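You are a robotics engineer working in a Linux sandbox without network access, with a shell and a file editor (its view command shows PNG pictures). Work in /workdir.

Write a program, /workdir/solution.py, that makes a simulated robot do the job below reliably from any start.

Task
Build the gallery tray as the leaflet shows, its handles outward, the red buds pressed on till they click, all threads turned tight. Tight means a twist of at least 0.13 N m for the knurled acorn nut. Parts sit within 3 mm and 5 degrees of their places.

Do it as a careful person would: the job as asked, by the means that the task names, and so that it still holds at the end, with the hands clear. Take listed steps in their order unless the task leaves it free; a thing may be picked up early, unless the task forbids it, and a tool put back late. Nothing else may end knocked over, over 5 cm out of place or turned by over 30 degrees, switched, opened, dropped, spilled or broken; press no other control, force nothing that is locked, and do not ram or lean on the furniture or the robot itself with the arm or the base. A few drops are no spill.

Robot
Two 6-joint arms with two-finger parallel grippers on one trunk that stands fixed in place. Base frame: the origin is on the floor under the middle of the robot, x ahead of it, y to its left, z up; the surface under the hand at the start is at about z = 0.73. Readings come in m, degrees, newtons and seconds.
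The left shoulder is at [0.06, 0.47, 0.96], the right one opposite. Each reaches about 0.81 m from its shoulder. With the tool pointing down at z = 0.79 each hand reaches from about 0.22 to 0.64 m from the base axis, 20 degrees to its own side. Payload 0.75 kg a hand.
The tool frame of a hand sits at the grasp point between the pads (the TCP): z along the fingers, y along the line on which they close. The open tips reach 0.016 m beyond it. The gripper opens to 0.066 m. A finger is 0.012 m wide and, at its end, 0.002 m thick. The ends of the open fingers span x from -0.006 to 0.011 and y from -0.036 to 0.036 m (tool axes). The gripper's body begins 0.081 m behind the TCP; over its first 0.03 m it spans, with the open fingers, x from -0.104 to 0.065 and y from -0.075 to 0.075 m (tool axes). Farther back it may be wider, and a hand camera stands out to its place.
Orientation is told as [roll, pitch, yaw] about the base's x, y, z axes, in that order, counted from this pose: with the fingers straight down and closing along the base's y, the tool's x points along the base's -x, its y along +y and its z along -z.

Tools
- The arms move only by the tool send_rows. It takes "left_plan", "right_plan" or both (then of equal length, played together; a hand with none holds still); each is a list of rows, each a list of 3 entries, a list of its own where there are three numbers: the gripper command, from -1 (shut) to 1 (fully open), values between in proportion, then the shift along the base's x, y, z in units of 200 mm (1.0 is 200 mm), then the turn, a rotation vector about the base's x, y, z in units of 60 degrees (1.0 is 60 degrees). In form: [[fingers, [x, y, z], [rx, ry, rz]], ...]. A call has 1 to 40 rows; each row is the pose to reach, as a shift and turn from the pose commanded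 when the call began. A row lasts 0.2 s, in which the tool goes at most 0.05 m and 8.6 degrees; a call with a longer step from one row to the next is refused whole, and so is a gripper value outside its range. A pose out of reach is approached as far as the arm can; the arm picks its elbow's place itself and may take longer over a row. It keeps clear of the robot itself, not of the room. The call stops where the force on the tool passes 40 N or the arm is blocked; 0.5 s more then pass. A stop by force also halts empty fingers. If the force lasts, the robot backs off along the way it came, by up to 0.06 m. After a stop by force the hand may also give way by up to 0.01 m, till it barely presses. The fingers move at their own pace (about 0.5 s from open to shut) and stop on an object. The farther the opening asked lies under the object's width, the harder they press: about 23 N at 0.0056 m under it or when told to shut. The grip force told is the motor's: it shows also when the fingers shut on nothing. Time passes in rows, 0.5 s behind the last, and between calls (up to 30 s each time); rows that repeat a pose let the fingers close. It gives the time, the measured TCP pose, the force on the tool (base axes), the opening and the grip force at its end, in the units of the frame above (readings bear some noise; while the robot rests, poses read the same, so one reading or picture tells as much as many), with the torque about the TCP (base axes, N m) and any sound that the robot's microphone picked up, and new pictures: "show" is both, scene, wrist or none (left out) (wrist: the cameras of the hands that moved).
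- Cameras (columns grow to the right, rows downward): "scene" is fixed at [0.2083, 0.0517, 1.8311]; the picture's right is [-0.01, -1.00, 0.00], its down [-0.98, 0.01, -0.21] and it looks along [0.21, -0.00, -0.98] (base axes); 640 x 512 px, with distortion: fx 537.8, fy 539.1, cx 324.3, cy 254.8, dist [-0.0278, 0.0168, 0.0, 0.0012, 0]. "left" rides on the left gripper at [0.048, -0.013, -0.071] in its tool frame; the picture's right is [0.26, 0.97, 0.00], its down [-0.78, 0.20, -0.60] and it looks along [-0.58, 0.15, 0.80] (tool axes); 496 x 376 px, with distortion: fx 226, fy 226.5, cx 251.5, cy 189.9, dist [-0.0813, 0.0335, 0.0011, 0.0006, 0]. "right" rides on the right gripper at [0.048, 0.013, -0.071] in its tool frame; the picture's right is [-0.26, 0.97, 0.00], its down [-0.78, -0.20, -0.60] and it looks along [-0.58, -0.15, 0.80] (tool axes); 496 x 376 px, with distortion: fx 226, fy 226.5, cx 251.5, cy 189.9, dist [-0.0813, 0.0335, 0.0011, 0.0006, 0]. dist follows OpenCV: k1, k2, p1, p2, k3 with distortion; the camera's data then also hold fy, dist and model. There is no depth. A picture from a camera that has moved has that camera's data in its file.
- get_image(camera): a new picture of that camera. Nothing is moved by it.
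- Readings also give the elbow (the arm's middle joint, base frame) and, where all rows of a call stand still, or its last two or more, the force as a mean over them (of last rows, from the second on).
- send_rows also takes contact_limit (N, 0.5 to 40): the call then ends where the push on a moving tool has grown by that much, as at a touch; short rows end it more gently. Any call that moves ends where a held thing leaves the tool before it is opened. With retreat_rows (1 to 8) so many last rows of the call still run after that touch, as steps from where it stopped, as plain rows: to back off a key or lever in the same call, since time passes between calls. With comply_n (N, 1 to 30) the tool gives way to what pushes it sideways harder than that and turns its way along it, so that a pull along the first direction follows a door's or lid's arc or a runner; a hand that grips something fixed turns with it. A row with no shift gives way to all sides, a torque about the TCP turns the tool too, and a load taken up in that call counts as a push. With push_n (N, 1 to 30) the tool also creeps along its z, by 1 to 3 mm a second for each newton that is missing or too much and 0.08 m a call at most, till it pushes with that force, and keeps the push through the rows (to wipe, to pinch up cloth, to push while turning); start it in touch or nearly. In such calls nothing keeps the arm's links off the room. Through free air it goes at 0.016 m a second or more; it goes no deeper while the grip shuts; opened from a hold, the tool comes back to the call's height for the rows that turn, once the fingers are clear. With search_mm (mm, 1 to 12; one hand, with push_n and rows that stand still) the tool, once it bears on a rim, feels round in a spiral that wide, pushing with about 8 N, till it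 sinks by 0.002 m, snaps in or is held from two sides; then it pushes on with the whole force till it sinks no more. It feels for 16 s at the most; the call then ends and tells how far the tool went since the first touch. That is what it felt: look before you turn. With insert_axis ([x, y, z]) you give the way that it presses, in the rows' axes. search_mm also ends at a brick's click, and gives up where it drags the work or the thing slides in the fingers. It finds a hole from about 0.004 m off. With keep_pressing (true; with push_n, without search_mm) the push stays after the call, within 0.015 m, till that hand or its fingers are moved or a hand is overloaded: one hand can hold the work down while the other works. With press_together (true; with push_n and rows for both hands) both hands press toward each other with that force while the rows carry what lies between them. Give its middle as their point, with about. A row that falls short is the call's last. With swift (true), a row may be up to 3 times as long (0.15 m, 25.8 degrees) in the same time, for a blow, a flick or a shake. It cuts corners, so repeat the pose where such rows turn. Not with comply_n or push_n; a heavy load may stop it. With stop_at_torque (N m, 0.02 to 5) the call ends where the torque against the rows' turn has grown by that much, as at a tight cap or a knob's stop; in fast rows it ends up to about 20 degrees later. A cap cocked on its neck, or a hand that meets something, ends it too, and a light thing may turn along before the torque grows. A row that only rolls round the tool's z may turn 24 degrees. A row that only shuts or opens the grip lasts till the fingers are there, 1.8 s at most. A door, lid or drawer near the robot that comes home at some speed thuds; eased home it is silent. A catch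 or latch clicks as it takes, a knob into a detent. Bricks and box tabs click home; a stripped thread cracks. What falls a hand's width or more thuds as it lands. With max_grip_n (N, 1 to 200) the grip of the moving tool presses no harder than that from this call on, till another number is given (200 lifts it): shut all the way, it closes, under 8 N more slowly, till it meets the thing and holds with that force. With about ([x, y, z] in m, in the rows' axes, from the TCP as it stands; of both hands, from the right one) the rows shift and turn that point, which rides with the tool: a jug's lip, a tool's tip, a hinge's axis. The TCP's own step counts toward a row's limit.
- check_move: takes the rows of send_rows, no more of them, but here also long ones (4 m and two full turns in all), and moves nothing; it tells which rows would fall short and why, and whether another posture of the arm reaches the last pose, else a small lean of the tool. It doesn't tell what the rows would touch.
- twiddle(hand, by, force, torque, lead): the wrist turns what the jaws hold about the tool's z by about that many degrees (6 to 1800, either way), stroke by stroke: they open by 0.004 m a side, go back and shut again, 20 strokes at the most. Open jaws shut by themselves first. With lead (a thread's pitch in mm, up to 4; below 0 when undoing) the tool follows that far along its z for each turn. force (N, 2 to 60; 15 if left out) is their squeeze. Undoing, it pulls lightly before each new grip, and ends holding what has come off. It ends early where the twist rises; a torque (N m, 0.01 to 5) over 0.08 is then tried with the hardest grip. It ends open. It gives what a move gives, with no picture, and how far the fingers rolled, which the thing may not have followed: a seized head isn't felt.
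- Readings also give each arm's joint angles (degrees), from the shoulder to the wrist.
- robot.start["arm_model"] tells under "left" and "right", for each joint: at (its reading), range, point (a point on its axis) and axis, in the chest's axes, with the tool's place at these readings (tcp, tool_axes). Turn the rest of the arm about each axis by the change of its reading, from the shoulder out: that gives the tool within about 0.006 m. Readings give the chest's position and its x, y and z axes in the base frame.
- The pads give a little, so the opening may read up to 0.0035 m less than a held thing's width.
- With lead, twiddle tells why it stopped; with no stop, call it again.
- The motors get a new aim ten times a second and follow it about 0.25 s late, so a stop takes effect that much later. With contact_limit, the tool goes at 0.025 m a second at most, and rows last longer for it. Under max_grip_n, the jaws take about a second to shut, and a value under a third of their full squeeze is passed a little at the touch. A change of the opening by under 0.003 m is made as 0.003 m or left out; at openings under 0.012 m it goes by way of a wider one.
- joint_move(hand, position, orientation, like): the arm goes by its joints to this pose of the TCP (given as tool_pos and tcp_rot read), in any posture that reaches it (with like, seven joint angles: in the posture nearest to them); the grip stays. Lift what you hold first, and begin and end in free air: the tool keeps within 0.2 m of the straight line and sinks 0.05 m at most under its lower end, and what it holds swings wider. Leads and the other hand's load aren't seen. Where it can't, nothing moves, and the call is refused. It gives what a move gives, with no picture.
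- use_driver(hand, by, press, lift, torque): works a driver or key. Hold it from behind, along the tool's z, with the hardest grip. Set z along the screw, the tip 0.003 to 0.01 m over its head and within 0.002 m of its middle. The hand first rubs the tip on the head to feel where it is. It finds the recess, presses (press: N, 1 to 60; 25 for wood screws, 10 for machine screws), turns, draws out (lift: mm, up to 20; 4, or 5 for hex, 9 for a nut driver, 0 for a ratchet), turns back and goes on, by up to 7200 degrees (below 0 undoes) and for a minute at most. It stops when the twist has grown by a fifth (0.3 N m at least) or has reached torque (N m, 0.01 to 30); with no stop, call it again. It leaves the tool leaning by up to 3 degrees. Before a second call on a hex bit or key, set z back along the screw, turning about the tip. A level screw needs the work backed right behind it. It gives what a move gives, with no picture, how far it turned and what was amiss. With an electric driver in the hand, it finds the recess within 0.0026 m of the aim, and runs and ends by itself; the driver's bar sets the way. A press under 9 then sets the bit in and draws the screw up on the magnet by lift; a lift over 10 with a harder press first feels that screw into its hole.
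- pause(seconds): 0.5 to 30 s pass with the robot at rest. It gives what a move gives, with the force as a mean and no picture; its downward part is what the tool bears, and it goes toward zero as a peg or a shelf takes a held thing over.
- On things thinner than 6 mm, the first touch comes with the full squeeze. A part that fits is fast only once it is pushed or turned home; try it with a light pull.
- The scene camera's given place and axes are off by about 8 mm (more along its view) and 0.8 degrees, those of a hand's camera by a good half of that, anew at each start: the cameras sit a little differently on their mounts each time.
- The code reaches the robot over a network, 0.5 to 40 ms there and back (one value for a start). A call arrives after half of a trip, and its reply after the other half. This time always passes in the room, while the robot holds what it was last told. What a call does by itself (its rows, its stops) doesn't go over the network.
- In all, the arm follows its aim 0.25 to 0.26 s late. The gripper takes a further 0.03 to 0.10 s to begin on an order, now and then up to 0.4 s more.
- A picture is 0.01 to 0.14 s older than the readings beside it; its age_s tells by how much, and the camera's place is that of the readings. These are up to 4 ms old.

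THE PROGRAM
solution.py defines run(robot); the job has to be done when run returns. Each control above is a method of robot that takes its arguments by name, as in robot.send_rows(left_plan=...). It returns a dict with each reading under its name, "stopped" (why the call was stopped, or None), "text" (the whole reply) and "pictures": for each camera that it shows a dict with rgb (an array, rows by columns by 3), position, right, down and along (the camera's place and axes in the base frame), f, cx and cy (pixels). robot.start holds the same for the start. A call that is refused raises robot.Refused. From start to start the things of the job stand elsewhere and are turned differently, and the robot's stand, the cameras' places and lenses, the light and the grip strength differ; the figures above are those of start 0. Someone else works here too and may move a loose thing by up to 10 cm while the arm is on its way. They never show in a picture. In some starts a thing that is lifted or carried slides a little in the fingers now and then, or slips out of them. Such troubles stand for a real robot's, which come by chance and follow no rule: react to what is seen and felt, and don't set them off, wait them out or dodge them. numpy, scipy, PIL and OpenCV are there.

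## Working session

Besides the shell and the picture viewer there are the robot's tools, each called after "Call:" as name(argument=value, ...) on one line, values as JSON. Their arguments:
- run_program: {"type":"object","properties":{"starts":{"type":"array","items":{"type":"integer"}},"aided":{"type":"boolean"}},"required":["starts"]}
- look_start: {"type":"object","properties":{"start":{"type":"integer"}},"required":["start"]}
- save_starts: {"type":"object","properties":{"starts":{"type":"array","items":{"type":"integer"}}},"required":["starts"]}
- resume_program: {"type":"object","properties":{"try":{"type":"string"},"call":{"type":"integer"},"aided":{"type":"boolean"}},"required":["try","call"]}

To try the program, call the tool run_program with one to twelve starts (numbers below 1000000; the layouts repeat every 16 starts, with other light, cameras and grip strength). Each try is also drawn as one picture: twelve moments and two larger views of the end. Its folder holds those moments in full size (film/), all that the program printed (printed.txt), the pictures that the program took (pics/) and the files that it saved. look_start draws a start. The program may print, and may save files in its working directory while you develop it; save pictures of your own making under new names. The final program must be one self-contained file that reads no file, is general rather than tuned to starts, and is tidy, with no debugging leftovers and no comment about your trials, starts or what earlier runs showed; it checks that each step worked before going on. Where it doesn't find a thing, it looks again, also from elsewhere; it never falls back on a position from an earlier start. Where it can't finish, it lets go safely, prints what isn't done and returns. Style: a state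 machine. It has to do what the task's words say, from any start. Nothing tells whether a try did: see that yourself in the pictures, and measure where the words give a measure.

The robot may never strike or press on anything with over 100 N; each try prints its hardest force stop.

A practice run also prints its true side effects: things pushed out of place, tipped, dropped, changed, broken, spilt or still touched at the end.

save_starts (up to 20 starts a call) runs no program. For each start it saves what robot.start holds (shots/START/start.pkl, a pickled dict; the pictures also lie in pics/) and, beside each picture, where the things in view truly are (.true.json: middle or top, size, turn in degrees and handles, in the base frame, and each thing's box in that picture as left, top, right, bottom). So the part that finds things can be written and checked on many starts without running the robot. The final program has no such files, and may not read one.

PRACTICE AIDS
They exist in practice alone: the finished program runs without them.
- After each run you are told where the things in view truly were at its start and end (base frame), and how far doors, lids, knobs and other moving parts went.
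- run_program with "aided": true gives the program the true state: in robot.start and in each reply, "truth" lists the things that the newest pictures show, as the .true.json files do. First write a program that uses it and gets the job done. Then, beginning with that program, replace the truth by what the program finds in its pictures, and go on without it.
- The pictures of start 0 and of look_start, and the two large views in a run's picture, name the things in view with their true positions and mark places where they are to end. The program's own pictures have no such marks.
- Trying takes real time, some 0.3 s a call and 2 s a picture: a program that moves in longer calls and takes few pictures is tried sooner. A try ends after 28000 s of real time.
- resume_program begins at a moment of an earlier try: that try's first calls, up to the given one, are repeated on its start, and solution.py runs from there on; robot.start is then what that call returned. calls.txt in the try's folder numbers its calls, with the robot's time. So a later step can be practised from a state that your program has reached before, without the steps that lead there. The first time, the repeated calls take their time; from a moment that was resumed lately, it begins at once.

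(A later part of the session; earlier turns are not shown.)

```bash
cd /workdir; cat src/f_plan.py
```

```text
# ---------------------------------------------------------------- planning

Grip = namedtuple('Grip', 'cost R p pad closing width hold')
TIP = np.array([4.2, 0, 16.2]) * MM
# Large parts: where they are pinched (mm), along which own axis, how wide they are there and the fingers open (mm).
PINCHES = {
    'frame': [((0, 72 * s, 45), 1, 5.2, 22) for s in (1, -1)],
    'plate': [((0, 91.5 * s, 2.6), 1, 2.1, 14) for s in (1, -1)] + [((131.5 * s, 0, 3.5), 0, 2.1, 16) for s in (1, -1)],
    'rail': [((0, 71.8 * s, 1), 1, 14.6, 26) for s in (1, -1)] + [((114.6 * s, 0, 1), 0, 20.4, 32) for s in (1, -1)],
    'handle': [((0, 0, 1.5), 0, 19.2, 25.5)] + [((0, 42 * s, 1.5), 0, 19.2, 28) for s in (1, -1)],
}
# Heavy parts: the least and the most (degrees) by which they droop from the pinch, as the grip is strong or weak.
DROOP = {'frame': (4, 9), 'plate': (1, 23), 'rail': (0, 2)}
# Small parts: the height on their axis (mm) that meets this point of the pads (tool axes, mm), to move or to mount them.
MOVING_HOLD = {'baluster': (15, (4.5, 0, 11)), 'nut': (9, (4.5, 0, 11)), 'rosette': (4, (4.2, 0, 13)),
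               'bud': (8, (4.5, 0, 11))}
MOUNTING_HOLD = {'baluster': (20, (3, 0, 11)), 'nut': (7, (.5, 0, 11)), 'rosette': (4, (4, 0, 13.3)),
                 'bud': (7, (3, 0, 11))}
RIGHTS_ITSELF = {'baluster': 18, 'nut': 28, 'rosette': 28, 'bud': 24}
# The cost of putting a thing down in the tray's way, on the rail's battens or where the rail is to be handed on.
KEEPING_FREE = {'way': 7, 'battens': 9, 'rail': 2}
STROKE = 164 * DEG
STUD_REACH = .576
LIFTING_REACH = .615
BODY_FACE = np.array([(x, y, -80) for x in (-100, -60, -20, 20, 60) for y in (-70, -25, 25, 70)]
                     + [(65, y, -59) for y in (-25, 25)]) * MM
MAP_CORNER, MAP_STEP, MAP_SHAPE = np.array([0, -.9]), 3 * MM, (340, 620)


def gripper_gap(points, opening):
    """How far points (tool axes) stay from the fingers and from the gripper's body and camera."""
    if not len(points):
        return 1.
    x, y, z = points.T / MM
    back, out = 16.2 - z, abs(y) - opening / 2 / MM
    fingers = np.max([-back, back - 100, .94 * (-.7 - .364 * back - x), .98 * (x - 9.1 - .19 * back), -out,
                      .92 * (out - 2.05 - .433 * back)], 0)
    body = np.max([z + 81, -104 - x, x - 65, abs(y) - 75], 0)
    camera = np.max([z + 60, abs(x - 50) - 22, abs(y) - 36], 0)
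    return min(fingers.min(), body.min() - 4, camera.min() - 4) * MM


def gripper_corners(opening):
    """Eight corners of the fingers, then those of the body and the camera, in the tool's axes."""
    half = opening / 2 / MM
    return np.array([(x, side * y, z) for x, y, z in (
        (-.7, half + 1, 16.2), (9.1, half + 1, 16.2), (-4, half + 6, 7), (11, half + 6, 7), (68, 75, -77),
        (-107, 75, -77), (75, 36, -56)) for side in (1, -1)]) * MM


def pointing(closing, pitch, down=-UP):
    """The tool's axes with the fingers closing along a direction and pitched about it."""
    z = turn(closing * pitch) @ down
    return np.c_[np.cross(closing, z), closing, z]


def upright(thing):
    return tilt_of(thing.R) < 9 * DEG or thing.kind in ('baluster', 'rosette') and tilt_of(thing.R) > 171 * DEG


def room_for(thing):
    """How far from the tray a part has to lie for the fingers to get at it."""
    return (19 if thing.kind == 'handle' else 6) * MM


def drooped(R, p, pad, degrees):
    """A part's pose after it has drooped from the point where it is pinched."""
    sag = turn(unit(np.cross(UP, p - pad)) * degrees * DEG)
    return sag @ R, pad + sag @ (p - pad)


def cells_of(points):
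    cells = np.clip(((points[..., :2] - MAP_CORNER) / MAP_STEP).round().astype('i4'), 0, np.array(MAP_SHAPE) - 1)
    return cells[..., 0], cells[..., 1]


def hull_of(points):
    return cv2.convexHull(np.stack(cells_of(points)[::-1], 1).astype('i4'))


def gap_map(outlines):
    """A function that tells how far points stay, seen from above, from the hulls of these sets of points."""
    free = np.ones(MAP_SHAPE, 'u1')
    for points in outlines:
        cv2.fillConvexPoly(free, hull_of(points), 0)
    gaps = cv2.distanceTransform(free, cv2.DIST_L2, 5) * MAP_STEP
    return lambda points: gaps[cells_of(points)]


def footprint(kind, step=.02):
    """Points all over a large part's plan."""
    low, high = CLOUDS[kind].min(0), CLOUDS[kind].max(0)
    xs, ys = (np.linspace(low[k], high[k], int((high[k] - low[k]) / step) + 2) for k in (0, 1))
    return np.array([(x, y, 0) for x in xs for y in ys])


class Obstacles:
    """Points on the things that a hand has to keep clear of, and a map of their heights."""

    def __init__(self, clouds):
        self.points = np.concatenate(clouds + [np.zeros((0, 3))])
        heights = np.full(MAP_SHAPE, MAT_TOP)
        np.maximum.at(heights, cells_of(self.points), self.points[:, 2])
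        self.heights = cv2.dilate(heights, np.ones((11, 11)))

    def under_body(self, Rs, ps):
        """For tool poses, how far the gripper's body stays above everything."""
        points = (BODY_FACE @ Rs.transpose(0, 2, 1)) + ps[:, None]
        return (points[..., 2] - self.heights[cells_of(points)]).min(1)


class Planner:
    """Chooses grips, places and viewpoints that are in reach and clear of everything known."""

    def __init__(self, world, builder):
        self.world, self.builder = world, builder
        self.kept_free = {}

    def mat_axes(self):
        """The mat's axes with x to the robot's right and y away from it."""
        R = rot_z(heading(self.world.mat.R[:, 0]))
        return R if R[0, 1] > 0 else rot_z(np.pi) @ R

    def mat_grid(self, half_length, half_width, step):
        xs, ys = (np.linspace(-half, half, int(2 * half / step) + 1) for half in (half_length, half_width))
        return np.array([(x, y, 0) for x in xs for y in ys]) @ self.mat_axes().T + [*self.world.mat.p[:2], MAT_TOP]

    def span(self, p):
        """The level distance of points from the building arm's shoulder."""
        return np.linalg.norm((p - self.builder.shoulder)[..., :2], axis=-1)

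    def haul(self, hand, p):
        """The shift toward its shoulder after which an arm has the strength to lift the frame from p."""
        way = (hand.shoulder - p) * [1, 1, 0]
        return unit(way) * max(norm(way) - LIFTING_REACH, 0)

    def obstacles(self, without=None):
        return Obstacles([t.cloud() for t in self.world.known() if t is not without])

    def crowding(self, R, p, width, points, wanted=6 * MM):
        """The cost of a tool pose for what it comes close to; infinite where it collides."""
        corners = gripper_corners(width) @ R.T + p
        above = corners[:, 2] - self.world.floor_at(corners, 1.5 * MM)
        gap = gripper_gap((points[(abs(points - p) < .17).all(1)] - p) @ R, width)
        if above[8:].min() < 0 or above[:8].min() < -2 * MM or gap < min(wanted - 4 * MM, -3 * MM):
            return np.inf
        x, y, z = ((np.r_[corners, [p - .27 * R[:, 2]]] - self.world.mat.p) @ self.mat_axes()).T
        outside = max((y - BOARD[1] - .04 - .4 * z).max(), 2.4 * (abs(x).max() - BOARD[0] - .115), 0)
        return (.6 * max(wanted - gap, 0) / (6 * MM) + 2 * (gap < wanted - 5 * MM) + 50 * outside
                + .3 * max(1 - above[8:].min() / .015, 0))

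    def off_the_floor(self, grip):
        """The grip, raised a little if the fingertips need that."""
        corners = gripper_corners(grip.width)[:8] @ grip.R.T + grip.p
        lift = np.clip((self.world.floor_at(corners, 1.5 * MM) + .7 * MM - corners[:, 2]).max(), 0, 3 * MM)
        return grip._replace(cost=grip.cost + 100 * lift, p=grip.p + lift * UP)

    def small_grips(self, thing, mounting):
        height, pad = (MOUNTING_HOLD if mounting else MOVING_HOLD)[thing.kind]
        hold, axis = 2 * RADIUS[thing.kind], UP if upright(thing) else thing.R[:, 2]
        at = thing.middle + axis * (height * MM - HEIGHT[thing.kind] / 2)
        if upright(thing):
            closings = [level(angle * DEG) for angle in range(0, 360, 15)]
            pitches = (0,) if mounting else (0, 14, -14, 26, -26, 36, -36, 45, -45)
        else:
            closings = [] if mounting else [side * unit(np.cross(UP, axis)) for side in (1, -1)]
            pitches = range(-48, 49, 6)
        for closing in closings:
            for pitch in pitches:
                R = pointing(closing, pitch * DEG)
                for spare, edge, cost in ((13, 0, 0), (7, 0, .4), (7, 3.5, .8))[:2 if mounting else 3]:
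                    p = at - R @ (pad - np.array([edge, 0, 0])) * MM
                    yield Grip(cost + (pitch / 80) ** 2, R, p, at, closing, hold + spare * MM, hold)
        if not mounting and abs(axis[2]) < .6 and thing.kind != 'rosette':
            hold = HEIGHT[thing.kind]
            for closing in (axis, -axis):
                for pitch in (0, 14, -14, 26, -26):
                    R = pointing(unit(closing * [1, 1, 0]), pitch * DEG)
                    yield Grip(1 + abs(pitch) / 60, R, thing.middle - R @ pad * MM, thing.middle, closing,
                               hold + 10 * MM, hold)

    def large_grips(self, thing, pinches, leans=(0,)):
        R, p = thing.pose()
        pad = np.array([3, 0, -4]) * MM if thing.kind == 'frame' else TIP
        for place, axis, hold, width in pinches:
            at = p + R @ place * MM
            for side in (1, -1):
                for pitch in (0, 8, -8, 16, -16, 24, -24, 32, -32)[:5 if thing.kind == 'plate' else 9]:
                    for lean in leans:
                        tool = turn(unit(np.cross(UP, at - p)) * lean * DEG) @ pointing(side * R[:, axis], pitch * DEG,
                                                                                        -R[:, 2])
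                        cost = (pitch / (12 if thing.kind == 'plate' else 28)) ** 2 + lean / 40
                        cost += 1.8 * (thing.kind == 'handle' and place[1] != 0 or thing.kind == 'rail' and axis == 0)
                        lift = UP * 4.9 * MM * abs(np.sin(pitch * DEG))
                        yield Grip(cost, tool, at + lift - tool @ pad, at, side * R[:, axis], width * MM, hold * MM)

    def grips(self, thing, mounting):
        if thing.kind in RADIUS:
            return self.small_grips(thing, mounting)
        return self.large_grips(thing, PINCHES[thing.kind][:2 if thing.kind == 'plate' or thing.kind == 'rail'
                                                           and mounting else None])

    def best_pick(self, thing, hands, grips, goals):
        """The cheapest (cost, hand, grip) that can take the thing and bring it to one of the goals, or None."""
        obstacles, grips = self.obstacles(thing), list(grips)
        if not grips:
            return None
        Rs, ps = np.array([g.R for g in grips]), np.array([g.p for g in grips])
        variety = np.random.default_rng(thing.failures).random(len(grips)) * .4 * thing.failures
        options = [(cost + grip.cost, hand, grip) for hand in hands for cost, grip in zip(
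            hand.effort(Rs, ps, hand.joints) + hand.effort(Rs, ps + .1 * UP) / 2 + variety, grips) if cost < np.inf]
        best, least = (np.inf,), goals.least if goals else 0
        for cost, hand, grip in sorted(options, key=lambda option: option[0]):
            if cost + least >= best[0]:
                break
            grip = self.off_the_floor(grip._replace(cost=cost))
            cost = grip.cost + self.crowding(grip.R, grip.p, grip.width, obstacles.points)
            start = hand.solve(grip.R, grip.p)
            if thing.kind == 'frame':
                cost += max(72 - hand.solve(grip.R, grip.p + .06 * UP)[2] / DEG, 0) / 14
                cost += 10 * norm(self.haul(hand, thing.p))
            if thing.kind == 'handle':
                loop = thing.cloud()[CLOUDS['handle'][:, 2] > 10 * MM]
                cost += 600 * max(2 * MM - gripper_gap((loop - grip.p) @ grip.R, grip.width), 0)
            if cost + least < best[0]:
                if goals:
                    poses = [drooped(*thing.pose(), grip.pad, degrees) for degrees in DROOP.get(thing.kind, [0])]
                    cost += max(self.best_goal(hand, grip.R.T @ R, (p - grip.p) @ grip.R, grip.hold, goals, start,
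                                               obstacles)[0] for R, p in poses)
                best = (cost, hand, grip) if cost < best[0] else best
        return best if best[0] < np.inf else None

    def best_goal(self, hand, own_R, own_p, hold, goals, start, obstacles):
        """The cheapest of the goals for a thing held like this: cost, the tool's pose and the goal's index."""
        Rs, ps, costs = goals.tool_poses(own_R, own_p)
        lowest = (Rs[:, 2] @ gripper_corners(hold)[8:].T).min(1) + ps[:, 2]
        costs, best = np.where(lowest > MAT_TOP, costs, np.inf), (np.inf, None, None, None)
        open_ = np.flatnonzero(costs < np.inf)
        costs[open_] += hand.effort(Rs[open_], ps[open_], start)
        open_ = np.flatnonzero(costs < np.inf)
        costs[open_] += hand.effort(Rs[open_], ps[open_] + goals.rise * UP) / 2
        costs[open_] += 150 * np.maximum(4 * MM - obstacles.under_body(Rs[open_], ps[open_]), 0)
        for index in np.argsort(costs)[:40]:
            if costs[index] < best[0]:
                cost = costs[index] + self.crowding(Rs[index], ps[index], hold + goals.spare, obstacles.points,
                                                    goals.gap)
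                best = (cost, Rs[index], ps[index], index) if cost < best[0] else best
        return best

    def free_places(self, thing, preference):
        """Goals for putting a thing down on the mat; preference(turn, middles) tells what each costs."""
        small, obstacles, room = thing.kind in RADIUS, self.obstacles(thing), room_for(thing)
        gap_at = gap_map([t.cloud() for t in self.world.known() if t is not thing])
        kept = [(KEEPING_FREE[name], gap_map([outline])) for name, outline in self.kept_free.items()
                if thing.kind not in ('frame', name)]
        middle = (CLOUDS[thing.kind].min(0) + CLOUDS[thing.kind].max(0)) / 2
        spots, Rs, ps, costs = self.mat_grid(*(BOARD - .018), .02), [], [], []
        for posture, posture_cost in self.postures(thing):
            for yaw in range(0, 360, 15):
                R = rot_z(yaw * DEG) @ posture
                origins = spots - (R @ middle) * [1, 1, 0] - UP * (CLOUDS[thing.kind] @ R[2]).min()
                if small:
                    plan, width, inside = spots[:, None], .014, self.world.inside_mat(spots) - .012
                else:
                    plan, width = origins[:, None] + footprint(thing.kind) @ R.T, 0
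                    feet = FEET['frame'] * .9 if thing.kind == 'rail' else FEET[thing.kind]
                    inside = self.world.inside_mat(origins[:, None] + feet @ R.T).min(1) - .006
                gap = gap_at(plan).min(1) - width
                cost = posture_cost + preference(R, spots) + 25 * np.maximum(.03 - gap, 0) + 20 * np.maximum(
                    .015 - inside, 0) + .3 * np.linalg.norm(spots - thing.p, axis=1)
                for weight, kept_gap_at in kept:
                    kept_gap = kept_gap_at(plan).min(1) - width
                    cost += weight * (kept_gap < room + 2 * MM) + 15 * np.maximum(room + .02 - kept_gap, 0)
                if small and abs(R[2, 2]) < .3:
                    cost += self.righting_effort(R[:, 2], spots, obstacles)
                good = np.flatnonzero((gap > .007) & (inside > 0))
                ranks = np.unique((np.linspace(0, 1, 45 if small else 150) ** 2 * len(good)).astype(int))[:-1]
                good = good[np.argsort(cost[good])[ranks]]
                Rs.append(np.broadcast_to(R, (len(good), 3, 3)))
                ps.append(origins[good])
                costs.append(cost[good])
        return Goals(*map(np.concatenate, (Rs, ps, costs)), spare=(6 if thing.kind == 'handle' else 10) * MM)

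    def postures(self, thing):
        """The ways up in which a thing may be put down, with their costs; a small part may lean toward the hand."""
        if thing.kind not in RADIUS:
            return [(self.mat_axes(), 0.)]
        axis, approach = thing.R[:, 2], thing.parent.R[:, 2] if thing.parent else -UP
        postures = []
        for end in (axis, -axis) if thing.kind in ('baluster', 'rosette') else (axis,):
            righting = swing(end, UP)
            relief = turn_of(swing(righting @ approach, -UP))
            tilts = [tilt for tilt in np.linspace(0, RIGHTS_ITSELF[thing.kind], 4) if tilt * DEG <= norm(relief) < 2.8]
            postures += [(turn(unit(relief) * tilt * DEG) @ righting @ thing.R, tilt / 30) for tilt in tilts]
        if thing.kind != 'rosette' and abs(axis @ approach) < .9:
            lying = swing(axis, level(heading(axis if abs(axis[2]) < .7 else -approach * axis[2])))
            postures.append((lying @ thing.R, 2.5))
        return postures

    def righting_effort(self, axis, spots, obstacles):
        """The cost of taking a part that lies at these spots from beyond its tip, so as to stand it up."""
        costs = []
        for side in (1, -1):
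            R = pointing(side * unit(np.cross(UP, axis)), side * 40 * DEG)
            ps = spots + 9 * MM * UP - R @ TIP * .7
            room = obstacles.under_body(np.broadcast_to(R, (len(ps), 3, 3)), ps)
            costs.append(self.builder.effort(R, ps) + 150 * np.maximum(6 * MM - room, 0))
        return np.minimum(np.min(costs, 0), 3)

    def handy(self, kind):
        """The preference for places from which the building arm can go on with a part."""
        def preference(R, middles):
            if kind == 'rail':
                span = np.minimum(*(self.span(middles + side * .072 * R[:, 1]) for side in (1, -1)))
            else:
                span = self.span(middles)
            return 8 * np.maximum(span - .5, 0) + 25 * np.maximum(span - .565, 0) + 5 * np.maximum(.33 - span, 0)

        return preference

    def seat_goals(self, frame, seats):
        """Goals for mounting a part on one of these seats. A nut's lets the wrist make a whole stroke; with the
        plate, a stud ends in the finger's hollow back."""
        Rs, ps, owners = [], [], []
        for seat in seats:
            p = frame.p + frame.R @ seat.p
            turns = [frame.R @ R for R in seat.turns]
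            if seat.kind in RADIUS:
                turns = [frame.R @ rot_z(yaw * DEG) @ DOWN for yaw in range(0, 360, 15)]
            if seat.kind == 'nut':
                turns = [turns[0] @ rot_z(self.builder.solve(turns[0], p)[5] - STROKE + 8 * DEG)]
            Rs, ps, owners = Rs + turns, ps + [p] * len(turns), owners + [seat] * len(turns)
        goals = Goals(Rs, ps, [seat.failures for seat in owners], seat.top - seat.p[2] + .03, 6 * MM,
                      (-12 if seat.kind == 'plate' else 1) * MM, seat.kind in RADIUS)
        goals.seats = owners
        return goals

    def plate_effort(self, R, p):
        """The cost of lowering the plate on to a frame with these axes at these places."""
        costs = []
        for out in (R[:, 1], -R[:, 1]):
            for closing, pitch in product((out, -out), (0, 8, -8, 16, -16)):
                tools = [turn(np.cross(UP, out) * degrees * DEG) @ pointing(closing, pitch * DEG)
                         for degrees in DROOP['plate']]
                efforts = [sum(self.builder.effort(tool, p + out * .0915 + z * UP - tool @ TIP) for z in (.025, .115))
                           for tool in tools]
                costs.append(np.maximum(*efforts) + (pitch / 30) ** 2)
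        return np.min(costs, 0)

    def stud_span(self, R, p):
        return self.span(p[..., None, :] + np.c_[STUDS, np.zeros(6)] * MM @ R.T).max(-1)

    def footing(self, R, p):
        return self.world.inside_mat(p[..., None, :] + FEET['frame'] @ R.T).min(-1)

    def takes_plate(self, frame):
        """Whether the frame stands on the mat, along it, where the plate can be lowered on to it."""
        R, p = frame.pose()
        others = [t.cloud() for t in self.world.loose('rail')]
        return (self.footing(R, p) > 0 and abs(R[:, 0] @ self.mat_axes()[:, 0]) > .92 and self.plate_effort(R, p) < .55
                and gap_map(others)(p + footprint('plate') @ R.T).min() > 4 * MM)

    def blockers(self, way):
        hull = hull_of(way)
        return [t for t in self.world.loose('handle', *RADIUS) if room_for(t) / MAP_STEP > -max(
            cv2.pointPolygonTest(hull, (float(y), float(x)), True) for (y, x), in hull_of(t.cloud()))]

    def way(self, *poses):
        """The outline that the plate, with the fingers at its ends, sweeps between these poses."""
        outline = np.array([(x * a, y * b, 0) for x, y in ((137, 97), (158, 15)) for a in (1, -1) for b in (1, -1)])
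        return np.concatenate([p + outline * MM @ R.T for R, p in poses])

    def staging_place(self, frame):
        """Where the frame is to take the plate."""
        if self.takes_plate(frame):
            return frame.pose()
        R, spots = self.mat_axes(), self.mat_grid(*(BOARD - .02), .02)
        gap = gap_map([t.cloud() for t in self.world.loose('plate', 'rail')])(spots[:, None] + footprint('plate') @ R.T)
        costs = 2 * self.plate_effort(R, spots) + 3 * self.stud_span(R, spots) + 40 * np.maximum(.012 - gap.min(1), 0)
        costs[(self.footing(R, spots) < 8 * MM) | (gap.min(1) <= 0)] = np.inf
        best = min(np.argsort(costs)[:40], key=lambda k: costs[k] + .35 * len(self.blockers(self.way((R, spots[k])))))
        return R, spots[best]

    def workable(self, frame):
        return self.stud_span(*frame.pose()) < STUD_REACH and self.footing(*frame.pose()) > 0

    def building_place(self, start):
        """Where the tray is to be built: on the mat, with every stud in easy reach, and little in the way there."""
        R, spots = self.mat_axes(), self.mat_grid(*(BOARD - .02), .01)
        spans = self.stud_span(R, spots)
        costs = (15 * np.maximum(spans - .535, 0) + 100 * np.maximum(spans - .562, 0)
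                 + 6 * abs((spots - start[1]) @ R[:, 1]) + 60 * np.maximum(.022 - self.footing(R, spots), 0))
        best = min(np.argsort(costs)[:50],
                   key=lambda k: costs[k] + .3 * len(self.blockers(self.way(start, (R, spots[k])))))
        return R, spots[best]

    def relay_place(self, tray):
        """The outline of the place where the right hand is to lay the rail for the left one."""
        R, spots, plan = self.mat_axes(), self.mat_grid(*(BOARD - [.115, .075]), .015), footprint('rail')
        gap_at = gap_map([self.way(tray), self.kept_free.get('battens', tray[1][None])])
        gap = gap_at(spots[:, None] + plan @ R.T).min(1)
        stretch = self.span((spots + .115 * R[:, 0]) * [1, -1, 1])
        costs = self.handy('rail')(R, spots) + 10 * np.maximum(stretch - .56, 0) + 60 * np.maximum(.025 - gap, 0)
        outlines = {k: spots[k] + plan * 1.1 @ R.T for k in np.argsort(costs)[:40]}
        return outlines[min(outlines, key=lambda k: costs[k] + .3 * len(self.blockers(outlines[k])))]

    def viewpoint(self, hand, target, distance, lowest, sight=-UP, keep_off=np.zeros((0, 3))):
        """A tool pose that shows the target clear of the fingers, as nearly along sight as may be; or None."""
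        Rs = np.array([rot_z(yaw * DEG) @ rot_y(-pitch * DEG) @ DOWN for yaw in range(0, 360, 15)
                       for pitch in (-25, -12, 0, 12, 25, 38)])
        sights = Rs @ unit(np.array([-.25, .05 * -hand.sign, .96]))
        ps = target - sights * distance - Rs @ hand.camera.own_p
        ps[:, 2] = np.maximum(ps[:, 2], lowest - (Rs[:, 2] @ gripper_corners(WIDE_OPEN).T).min(1))
        costs = hand.effort(Rs, ps, hand.joints) + 1.2 * np.linalg.norm(sights - sight, axis=1)
        costs[abs((ps - self.world.mat.p) @ self.mat_axes()[:, 0]) > BOARD[0]] = np.inf
        for index in np.argsort(costs)[:60]:
            R, p = Rs[index], ps[index]
            if costs[index] < np.inf and gripper_gap((keep_off - p) @ R, WIDE_OPEN) > .04 and self.crowding(
                    R, p, WIDE_OPEN, keep_off[:0]) < .5:
                return R, p
        return None


class Goals:
    """Poses at which a carried thing may end, with their costs. rise is how far above them it must get too,
    spare how much wider the fingers open there, gap the room that they should have."""

    def __init__(self, Rs, ps, costs, rise=.1, spare=10 * MM, gap=6 * MM, of_tool=False):
        self.Rs, self.ps, self.costs = np.array(Rs), np.array(ps), np.array(costs, float)
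        self.rise, self.spare, self.gap, self.of_tool = rise, spare, gap, of_tool
        self.least = self.costs.min(initial=np.inf)

    def tool_poses(self, own_R, own_p):
        Rs = self.Rs if self.of_tool else self.Rs @ own_R.T
        return Rs, self.ps - Rs @ own_p, self.costs


class Seat:
    """The place of one part on the frame (its axes, mm), with the part's own holes and the studs' height there."""

    def __init__(self, kind, at, height, turns=(0,), holes=((0, 0),)):
        self.kind, self.p, self.turns = kind, np.array([*at, height]) * MM, [rot_z(a * DEG) for a in turns]
        self.holes = np.c_[holes, np.zeros(len(holes))] * MM
        self.top = (75.6 if at in MIDDLE_STUDS else 78) * MM
        self.part, self.fast, self.failures = None, kind not in ('nut', 'bud'), 0
        self.unchecked, self.turned, self.firm_strokes = False, 0., 0

    @property
    def done(self):
        return bool(self.part) and self.fast


def tray_seats():
    return ([Seat('plate', (0, 0), 22, (0, 180), STUDS)] + [Seat('baluster', at, 24.2) for at in STUDS]
            + [Seat('rail', (0, 0), 54, (0, 180), STUDS)]
            + [Seat('handle', (x, 0), 62, (yaw,), ((0, 45), (0, -45))) for x, yaw in ((112, 0), (-112, 180))]
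            + [Seat('nut', at, 70) for at in CORNER_STUDS] + [Seat('rosette', at, 62) for at in MIDDLE_STUDS]
            + [Seat('bud', at, 70) for at in MIDDLE_STUDS])
```

```bash
cd /workdir; cat src/g_work.py
```

```text
# ---------------------------------------------------------------- handling

DROOP_PER_MM = 5.6
CARRYING_PACE = {'frame': .012, 'plate': .02, 'rail': .024}


class Worker:
    """What the hands do: look, fetch, put down, drag and mount. The left hand builds; the right one helps."""

    def __init__(self, robot):
        self.robot, self.world, self.segmenter = robot, World(), Segmenter()
        self.left, self.right = (Hand(robot, self.world, side) for side in ('left', 'right'))
        self.planner = Planner(self.world, self.left)
        self.views, self.parked, self.patches, self.unseen, self.subject = [], set(), None, None, None

    @property
    def frame(self):
        frames = self.world.known('frame')
        if not frames:
            raise Setback('the frame is not where it was')
        return frames[0]

    def take_view(self, hand):
        picture = self.robot.get_image(camera=hand.side)['pictures'][hand.side]
        hand.read_camera(picture)
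        return View(hand, picture, self.segmenter(picture['rgb']))

    def take_in(self, view):
        fits = self.world.observe(view)
        near = np.linalg.norm(self.patches - view.eye, axis=1) < .31
        self.unseen &= ~(near & view.shows(self.patches, 15) & (view.label_at(view.project(self.patches)) != FINGER))
        self.views = self.views[-7:] + [view]
        return fits

    def look(self, hand, *watchers):
        """Takes in a picture of each hand; what the first one holds may have slid since the last."""
        if hand.held:
            self.check_hold(hand)
            self.loosen_hold(hand, .3, (.5, .4, .15) if hand.held.kind in DROOP else (.4, 1, .4))
        return [self.take_in(self.take_view(each)) for each in (hand, *watchers)][0]

    def loosen_hold(self, hand, shift, turns):
        hand.held.loosen(doubt_about(hand.R, hand.held.p - hand.p - hand.R @ TIP, (shift, shift / 3, shift), turns))

    def check_hold(self, hand):
        if hand.opening < max(hand.hold - 5.5 * MM, .4 * hand.hold):
            raise Setback(f'the {hand.held.kind} slipped out of the fingers')

    def look_from(self, hand, pose):
        self.use(hand)
        if not hand.held:
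            hand.set_grip(WIDE_OPEN)
        self.travel(hand, *pose)
        return self.look(hand)

    def survey(self):
        """Looks over the table with both hands, and learns the arms' errors from what they see."""
        views = []
        for hand in self.world.hands:
            hand.command(DOWN, np.array([.33, .04 - hand.sign * .3, .98]))
        for hand in (self.right, self.left):
            self.use(hand)
            hand.set_grip(WIDE_OPEN)
            for x, y, z, yaw, pitch in ((.45, .1, .96, -25, 18), (.32, .06, .92, -20, 0), (.43, .22, .93, 5, 0),
                                        (.5, .24, .93, -80, 0), (.33, .36, .93, -5, 0), (.47, .36, .95, 65, 8)):
                R = rot_z(-hand.sign * yaw * DEG) @ rot_y(-pitch * DEG) @ DOWN
                hand.go((R, np.array([x, -hand.sign * y + .04, z]), .04, False))
                views.append(self.take_view(hand))
        with self.world.looking_back():
            if not self.world.calibrate(views):
                raise Setback('the mat is nowhere to be seen')
            self.patches = self.planner.mat_grid(*(BOARD + [.08, .06]), .025)
            self.unseen = np.ones(len(self.patches), bool)
            for view in views:
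                self.take_in(view)

    def search(self, found, near, sight=-UP):
        """Looks at one unseen patch of the table after another, from near on, till found() holds."""
        while self.unseen.any() and not found():
            open_ = self.patches[self.unseen]
            first = open_[np.linalg.norm(open_ - near, axis=1).argmin()]
            target = open_[np.linalg.norm(open_ - first, axis=1) < .09].mean(0)
            self.unseen &= np.linalg.norm(self.patches - first, axis=1) > .03
            for hand in sorted(self.world.hands, key=lambda h: norm(h.shoulder - target) + .1 * (h in self.parked)):
                pose = self.planner.viewpoint(hand, target, .23, self.skyline(), sight)
                if pose:
                    self.look_from(hand, pose)
                    with self.world.looking_back():
                        self.world.locate_missing(self.views)
                    break
        return found()

    def find(self, kind):
        """The loose parts of a kind; if none is known, the table is searched, twice over and from two sides."""
        for sight in (-UP, unit(np.array([-.4, .3, -1]))):
            if not self.world.loose(kind):
                self.unseen[:], self.views = True, []
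                self.search(lambda: bool(self.world.loose(kind)), self.world.last_seen.get(kind, self.world.mat.p), sight)
        if not self.world.loose(kind):
            raise Stuck(f'no loose {kind} is to be found')
        return self.world.loose(kind)

    def skyline(self):
        """The height above which things can be carried."""
        tops = [t.cloud()[:, 2].max() for t in self.world.things if t.parent not in self.world.hands]
        return max(tops + [MAT_TOP + (.035 if self.world.known('frame') else .08)]) + .018

    def cruising_height(self, hand, R):
        """The tool's height for passing over everything; a handle that is held by its end may swing down."""
        own = gripper_corners(WIDE_OPEN)
        if hand.held:
            own = np.r_[own, CLOUDS[hand.held.kind] @ hand.held.own_R.T + hand.held.own_p]
        depth = -(own @ R[2]).min()
        if hand.held and hand.held.kind == 'handle' and norm(hand.held.own_p - TIP) > .025:
            depth = .1
        return self.skyline() + depth + .01 * hand.laden

    def close_to(self, hand, R, p, distance, angle):
        return norm((p - hand.p)[:2]) < distance and norm(turn_of(R @ hand.R.T)) < angle * DEG

    def travel(self, hand, R, p):
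        """Goes up, over everything and down to a pose."""
        pace, legs = CARRYING_PACE.get(hand.held and hand.held.kind, .04), []
        if not self.close_to(hand, R, p, .022, 22):
            high = max(self.cruising_height(hand, hand.R), self.cruising_height(hand, R))
            for _ in range(2 * (pace < .04)):
                if hand.p[2] < high - 8 * MM:
                    hand.go((hand.R, np.r_[hand.p[:2], high], .5 * pace))
            if hand.p[2] < high - 3 * MM:
                legs.append((hand.R, np.r_[hand.p[:2], high], .75 * pace))
            legs.append((R, np.r_[p[:2], max(high, p[2])], pace, False))
        if not legs or legs[-1][1][2] > p[2]:
            legs.append((R, p, .65 * pace))
        hand.go(*legs)

    def park(self, hand):
        if hand not in self.parked:
            self.travel(hand, DOWN, np.array([.31, .04 - hand.sign * .42, .95]))
            self.parked.add(hand)

    def use(self, hand):
        self.park(self.left if hand is self.right else self.right)
        self.parked.discard(hand)

    def post_watcher(self):
        """Sets the right hand where it sees the frame slantwise, clear of the left one and of what that holds."""
        R, p = self.frame.pose()
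        sweep = np.concatenate([p + footprint('plate') @ R.T + z * UP for z in (.08, .12, .16, .2)])
        sweep = np.r_[sweep, sweep[-len(sweep) // 2:] - [.13, 0, -.05], BODY_FACE @ self.left.R.T + self.left.p]
        for distance in (.26, .3, .35, .4, .46):
            pose = self.planner.viewpoint(self.right, p + .06 * UP, distance, self.skyline(),
                                          unit(np.array([.35, .7, -.55])), sweep)
            if pose:
                self.right.set_grip(WIDE_OPEN)
                self.travel(self.right, *pose)
                self.parked.discard(self.right)
                return [self.right]
        return []

    def look_at(self, thing, count):
        """Looks at a thing, from another side for each count; returns its fit."""
        for hand in sorted(self.world.hands, key=lambda h: norm(h.shoulder - thing.p) + .2 * (h in self.parked)):
            pose = self.planner.viewpoint(hand, thing.middle, .18, self.skyline(), unit(level(2 * count) / 3 - UP))
            if pose:
                return self.look_from(hand, pose).get(thing)
        return None

    def look_again(self, thing, count):
        (thing.parent or thing).loosen(doubt(2, 2, 8, 8) if thing.kind in RADIUS else doubt(3, 3, 2, 1.5))
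        return self.look_at(thing, count)

    def grasp(self, thing, hands, grips, goals):
        """Goes to a thing, looks at it from close by and shuts the fingers on it; returns thing, hand and grip."""
        looked, misfits = None, 0
        for _ in range(7):
            self.subject, plan = thing, self.planner.best_pick(thing, hands, grips(thing), goals(thing))
            if not plan:
                self.look_again(thing, thing.failures)
                raise Setback(f'there is no way to take the {thing.kind}')
            _, hand, grip = plan
            cloud = thing.cloud()
            top = cloud[np.linalg.norm((cloud - grip.pad)[:, :2], axis=1) < .045, 2].max()
            above = grip.p + UP * max(.025, top + .012 - (grip.p + grip.R @ TIP)[2])
            hand.set_grip(grip.width)
            if hand is looked and self.close_to(hand, grip.R, above, 7 * MM, 17):
                break
            self.use(hand)
            self.travel(hand, grip.R, above)
            fit = self.look(hand).get(thing)
            looked, root = hand, thing.parent or thing
            if not root.lost and not (fit and fit.taken):
                misfits += 1
                fit = self.look_again(thing, misfits)
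                if misfits > 2 or misfits > 1 and not (fit and fit.taken):
                    self.world.forget(root)
                looked = None
            if root.lost:
                near = [t for t in self.world.loose(thing.kind) if norm(t.p - thing.p) < .04]
                if not near:
                    raise Setback(f'the {thing.kind} is not where it was')
                thing, looked = near[0], looked if misfits < 2 else hand
        else:
            raise Setback(f'the {thing.kind} cannot be made out')
        hand.settle(grip.R, np.r_[above[:2], min(above[2], hand.p[2])], 2 * MM, 1)
        hand.go((grip.R, grip.p + 5 * MM * UP, .012))
        hand.settle(grip.R, grip.p + 5 * MM * UP, 3 * MM, 1)
        hand.line_up(((grip.pad - grip.p) @ grip.R)[None], grip.pad[None], (.7 if thing.kind == 'nut' else 1.1) * MM)
        height = grip.p[2] - 1.5 * MM * (thing.kind == 'plate')
        hand.sink(height, firmly=True)
        if hand.p[2] > height + 1.2 * MM:
            hand.relax()
        hand.work_fingers(None)
        hand.hold = grip.hold
        if not max(grip.hold - 4.5 * MM, .45 * grip.hold) < hand.opening < grip.hold + 3.5 * MM:
            thing.loosen(doubt(3, 1, 5, 10) if thing.kind in RADIUS else doubt(3, 1, .5, 2))
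            hand.work_fingers(grip.width)
            raise Setback(f'the fingers did not close on the {thing.kind}')
        return thing, hand, grip

    def pick(self, thing, hands, mounting, goals):
        """Takes a thing and lifts it; returns the hand that holds it."""
        thing, hand, grip = self.grasp(thing, hands, lambda t: self.planner.grips(t, mounting), goals)
        R, p = hand.pose()
        squared = swing(grip.closing, R[:, 1])
        pad = grip.pad - R[:, 1] * ((grip.pad - p) @ R[:, 1])
        pose = squared @ thing.R, pad + squared @ (thing.p - grip.pad)
        hand.held, hand.taken_from = thing, thing.pose()
        turns = (1, 3, 3) if thing.kind in RADIUS else (4 if thing.kind == 'plate' else 2.5, 2, 1)

        def hold(degrees):
            own_R, own_p = drooped(*pose, pad, degrees)
            own_R, own_p, lever = R.T @ own_R, (own_p - p) @ R, (own_p - pad) @ R
            spread = doubt_about(hand.R, hand.R @ lever, (.9, .25, .9), turns)
            thing.put(hand.R @ own_R, hand.p + hand.R @ own_p, spread, hand)

        expected = np.mean(DROOP.get(thing.kind, 0))
        hold(expected)
        if thing.kind in DROOP:
            hand.change_load(True)
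            relief = turn(unit(np.cross(UP, pose[1] - pad)) * -expected * DEG)
            R, p = relief @ R, pad + relief @ (p - pad)
            nearer = self.planner.haul(hand, pose[1]) * (thing.kind == 'frame')
            if nearer.any():
                hand.go((R, p + .02 * UP, .006), (R, p + nearer + .032 * UP, .005), touching=True)
                self.loosen_hold(hand, .5, (2, 2, 6))
            hand.go((R, p + nearer + .05 * UP, .006))
            if thing.kind == 'plate':
                hold(np.clip((hand.opening / MM - 2.3) * DROOP_PER_MM, 0, 26))
            self.look(hand)
        return hand

    def let_go(self, hand, spare, rise):
        """Opens the fingers by spare, leaves the thing where it is and rises; returns the thing."""
        thing, hand.held = hand.held, None
        if thing:
            thing.put(*thing.pose(), doubt(1.5, 1.5, 4, 4) if thing.kind in RADIUS else doubt(2, 2.5, 1.5, 1))
        hand.work_fingers(min(hand.opening + spare, WIDE_OPEN))
        if thing and thing.kind in DROOP:
            hand.change_load(False)
        hand.go((hand.R, hand.p + rise * UP, .015))
        return thing

    def place_for(self, hand, preference):
        """The tool's pose, the held thing's and the fingers' spare opening for putting it down; None if nowhere."""
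        thing, obstacles = hand.held, self.planner.obstacles(hand.held)
        back = Goals(hand.taken_from[:1], hand.taken_from[1:], [0], spare=6 * MM)
        for goals in (self.planner.free_places(thing, preference), back):
            _, R, p, index = self.planner.best_goal(hand, thing.own_R, thing.own_p, hand.opening, goals, hand.joints,
                                                    obstacles)
            if R is not None:
                return R, p, goals.Rs[index], goals.ps[index], goals.spare
        return None

    def put_down(self, hand, preference):
        thing, place = hand.held, None
        for attempt in range(4):
            place = self.place_for(hand, preference) or place
            if not place:
                raise Setback(f'there is no place for the {thing.kind}')
            R, p, resting_R, resting_p, spare = place
            if attempt and self.close_to(hand, R, p, .022, 22):
                break
            self.travel(hand, R, p + UP * (.04 if thing.kind in DROOP else .022))
            self.look(hand)
        hand.settle(R, np.r_[p[:2], hand.p[2]], 3 * MM, 1)
        hand.go((R, p + 4 * MM * UP, .01))
        hand.go((R, p - UP * {'frame': 12, 'plate': 7, 'rail': 5}.get(thing.kind, 2) * MM, .003), touching=True)
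        self.check_hold(hand)
        middle = thing.middle
        self.let_go(hand, spare, .06 if thing.kind == 'frame' else .035)
        if thing.kind in RADIUS and abs(resting_R[2, 2]) > .8:
            thing.put(np.eye(3), np.r_[middle[:2], self.world.floor_at(middle)], doubt(2.5, .5, 2, 2))
        else:
            thing.put(resting_R, np.r_[thing.p[:2], resting_p[2]], doubt(3, 1, 3, 3))
            self.look(hand)

    def transfer(self, things, preference):
        """Moves the one of these things that is moved most easily to a better place, standing up if it can be."""
        def goals(thing):
            return self.planner.free_places(thing, preference)

        plans = [(self.planner.best_pick(t, self.world.hands, self.planner.grips(t, False), goals(t)), t) for t in things]
        thing = min(plans, key=lambda entry: (entry[0][0] if entry[0] else 50) + entry[1].failures)[1]
        self.put_down(self.pick(thing, self.world.hands, False, goals), preference)

    def drag(self, plate, R, p):
        """Draws the frame, by the rim of the plate on it, to this pose."""
        frame, shift = self.frame, (p - self.frame.p) * [1, 1, 0]
        pinch = max(PINCHES['plate'], key=lambda entry: unit(plate.R @ (np.array(entry[0]) * [1, 1, 0])) @ shift)
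        _, hand, _ = self.grasp(plate, [self.left], lambda t: self.planner.large_grips(t, [pinch], (0, 15)),
                                lambda t: None)
        turned = swing(frame.R[:, 0], R[:, 0] * np.sign(R[:, 0] @ frame.R[:, 0]))
        tool, start = turned @ hand.R, hand.p + 1.5 * MM * UP
        way = (p + turned @ (start - frame.p) - start) * [1, 1, 0]
        out = unit(turned @ plate.R @ (np.array(pinch[0]) * [1, 1, 0]))
        for part in (.4, .7, 1) if norm(way) > .08 else (1,):
            before = hand.p
            hand.go((tool, start + way - (1 - part) * out * (way @ out), .012), touching=True)
            origin = frame.p + (hand.p - before) * [1, 1, 0]
            frame.put(frame.R, origin, doubt_about(np.eye(3), origin - hand.p, (2, 2, .5), (.3, .3, 4)))
            self.look(hand)
            if hand.opening < 1 * MM or frame.lost:
                break
        hand.relax()
        self.let_go(hand, 10 * MM, .06)
        frame.loosen(doubt(2, .3, .2, 1.5))
        self.inspect(frame.p, 2)

    def inspect(self, target, count):
        """Looks down on a place on the tray from several sides."""
        for angle in (-100, 20, 140)[:count]:
            pose = self.planner.viewpoint(self.left, target + .03 * UP, .22, self.skyline(),
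                                          unit(.4 * level(angle * DEG) - UP))
            if pose:
                self.look_from(self.left, pose)

    def mount(self, seats):
        """Brings the part in the left hand over the studs of one of these seats and down on to it."""
        hand, thing, goals = self.left, self.left.held, self.planner.seat_goals(self.frame, seats)
        _, R, _, index = self.planner.best_goal(hand, thing.own_R, thing.own_p, hand.opening, goals, hand.joints,
                                                self.planner.obstacles(thing))
        if R is None:
            raise Setback(f'the {thing.kind} cannot be brought to its seat')
        fitting = Fitting(self, goals.seats[index], self.frame.R.T @ goals.Rs[index])
        if not fitting.engage():
            fitting.seat.failures += 1
            raise Setback(f'the {thing.kind} does not go on')
        hand.caught = True
        return fitting

    def attach(self, thing, seat):
        """From now on the thing rides on the frame."""
        frame = self.frame
        R = max((frame.R @ R for R in seat.turns), key=lambda R: R[:, 0] @ thing.R[:, 0])
        spread = doubt(.4, .3, *(1, 1) if thing.kind in RADIUS else (.1, .4 if thing.kind == 'handle' else .15))
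        if thing.kind in LARGE:
            frame.loosen(doubt(norm((frame.p + frame.R @ seat.p - thing.p)[:2]) / MM, 0, 0, .3))
        thing.put(R, frame.p + frame.R @ seat.p, spread, frame)
        seat.part = thing

    def seated(self, thing, seat):
        """Whether a large part is seen to lie on its seat."""
        holes = (seat.holes @ thing.R.T + thing.p - self.frame.p) @ self.frame.R
        return any((abs(holes - seat.holes @ R.T - seat.p) < np.array([6, 6, 5]) * MM).all() for R in seat.turns)

    def free_hands(self):
        """After a setback: puts down what is held, or lets go of it where it is, and rises."""
        for hand in self.world.hands:
            if hand in self.parked:
                continue
            thing = hand.held
            try:
                if thing and not hand.caught:
                    self.check_hold(hand)
                    hand.go((hand.R, np.r_[hand.p[:2], max(hand.p[2], self.cruising_height(hand, hand.R))], .012))
                    if thing.kind in RADIUS and not self.world.known('frame'):
                        self.find('frame')
                    self.put_down(hand, self.planner.handy(thing.kind))
            except Setback:
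                self.lower(hand)
            hand.caught = False
            self.let_go(hand, 7 * MM, np.clip(.9 - hand.p[2], .005, .07))

    def lower(self, hand):
        """Brings what the hand still holds down to whatever lies under it; what has fallen is forgotten."""
        thing = hand.held
        if not thing:
            return
        try:
            self.check_hold(hand)
        except Setback:
            self.world.forget(thing)
            hand.held = None
            if thing.kind in DROOP:
                hand.change_load(False)
            return
        cloud, (R, p) = thing.cloud(), hand.pose()
        drop = (cloud[:, 2] - self.world.floor_at(cloud)).min()
        for depth in np.linspace(0, drop, int(max(drop, 0) / .01) + 2)[1:] if drop > 0 else ():
            hand.go((R, p - depth * UP, .006), touching=True)
            if hand.p[2] - p[2] + depth > 6 * MM:
                break


class Fitting:
    """The left hand with a part over its seat. turn is the part's turn there, or the tool's with a round part."""

    def __init__(self, worker, seat, turn_):
        self.worker, self.hand, self.thing, self.seat, self.turn = worker, worker.left, worker.left.held, seat, turn_
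        self.watchers, self.round = [], seat.kind in RADIUS

    def aim(self, gap):
        """The tool's pose with the part's underside this far (mm) above the studs' tops."""
        R, p = self.worker.frame.pose()
        tool = R @ self.turn if self.round else R @ self.turn @ self.thing.own_R.T
        if self.seat.kind in ('baluster', 'rosette'):
            axis = tool @ self.thing.own_R[:, 2]
            tool = turn(.7 * turn_of(swing(axis, R[:, 2] * np.sign(axis[2])))) @ tool
        return tool, p + R @ [*self.seat.p[:2], self.seat.top + gap * MM] - tool @ self.thing.own_p

    def tops(self):
        """The ends of the studs, one for each of the part's holes."""
        R, p = self.worker.frame.pose()
        studs = self.seat.holes @ self.turn.T + self.seat.p
        return p + np.c_[studs[:, :2], np.where(abs(studs[:, 0]) < .01, .0756, .078)] @ R.T

    def gaps(self):
        """For each hole how far (mm) it lies above the end of its stud."""
        return (self.seat.holes @ self.thing.R.T + self.thing.p - self.tops())[:, 2] / MM

    def look(self):
        self.worker.look(self.hand, *self.watchers)

    def centre(self, gap, tolerance, beside=0):
        """Hovers this far (mm) above the studs, where the shoulder will bring the holes down on them, or beside."""
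        R, p = self.aim(gap)
        self.hand.go((R, p + beside, .008))
        self.hand.settle(R, p + beside, 3 * MM, 2)
        self.hand.line_up(self.seat.holes @ self.thing.own_R.T + self.thing.own_p, self.tops() + beside, tolerance * MM)

    def sink(self, gap):
        self.hand.sink(self.aim(gap)[1][2])

    def engage(self):
        """Gets the part's holes over the studs' ends; returns whether it did."""
        for attempt in range(4):
            self.worker.travel(self.hand, *self.aim(28))
            if self.thing.kind in DROOP and not self.watchers:
                self.watchers = self.worker.post_watcher()
            self.look()
            for gap in (12,) if self.round else (20, 12, 7):
                self.hand.go((*self.aim(gap), .01))
                self.look()
            if self.round and abs(self.thing.own_R[2, 2]) < np.cos(12 * DEG):
                raise Setback(f'the {self.thing.kind} has turned in the fingers')
            if (self.feel_in if self.seat.kind in ('nut', 'bud') else self.slip_on)(attempt):
                return True
            self.hand.go((self.hand.R, self.hand.p + .012 * UP, .008), touching=True)
            self.worker.loosen_hold(self.hand, .8, (2, 2, .5))
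            self.worker.frame.loosen(doubt(.5, 0, 0, .2))
        return False

    def slip_on(self, attempt):
        """Lowers a part that the studs pass through."""
        depth = -7 if self.round else -9
        self.centre(4 if self.round else 5, .5 if self.round else .7)
        self.sink(depth)
        for wiggled in (False, True):
            if wiggled:
                self.hand.wiggle(*self.aim(0), (2.6 + .5 * attempt) * MM, 7 * MM, 0 if self.round else .9 * DEG)
            if not self.round:
                self.worker.loosen_hold(self.hand, .5, (2, 1, .3))
                self.look()
            if self.gaps().max() < (-3.8 if self.round else -2.5):
                return True
        return False

    def height(self):
        return self.hand.chain(self.hand.joints)[1][2] / MM

    def feel_in(self, attempt):
        """Lowers a cap: it is on when it sinks deeper than where it bore on the stud's end beside its hole."""
        self.centre(4, 1, self.aim(0)[0][:, 1] * 3.5 * MM * (-1) ** attempt)
        self.sink(-5)
        bearing, self.top = self.height(), self.gaps()[0]
        self.centre(self.top + 3.5, .4)
        self.sink(self.top - 6)
        if self.height() > bearing - 1.2:
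            self.hand.wiggle(*self.aim(0), (2.2 + .4 * attempt) * MM, 5 * MM)
        return self.height() < bearing - 1.2

    def push_home(self):
        """Slides the part down the studs to its seat."""
        depth = (self.seat.p[2] - self.seat.top) / MM
        for gap in np.r_[np.linspace(self.gaps().mean(), depth + 4, 2 + int(-depth / 18))[1:], depth - 2.5]:
            self.hand.go((*self.aim(gap), .007), touching=True)
            if self.gaps().min() > gap + 5.5:
                self.hand.wiggle(*self.aim(gap), 1.8 * MM, 7 * MM)
                if self.gaps().min() > gap + 7:
                    break
```

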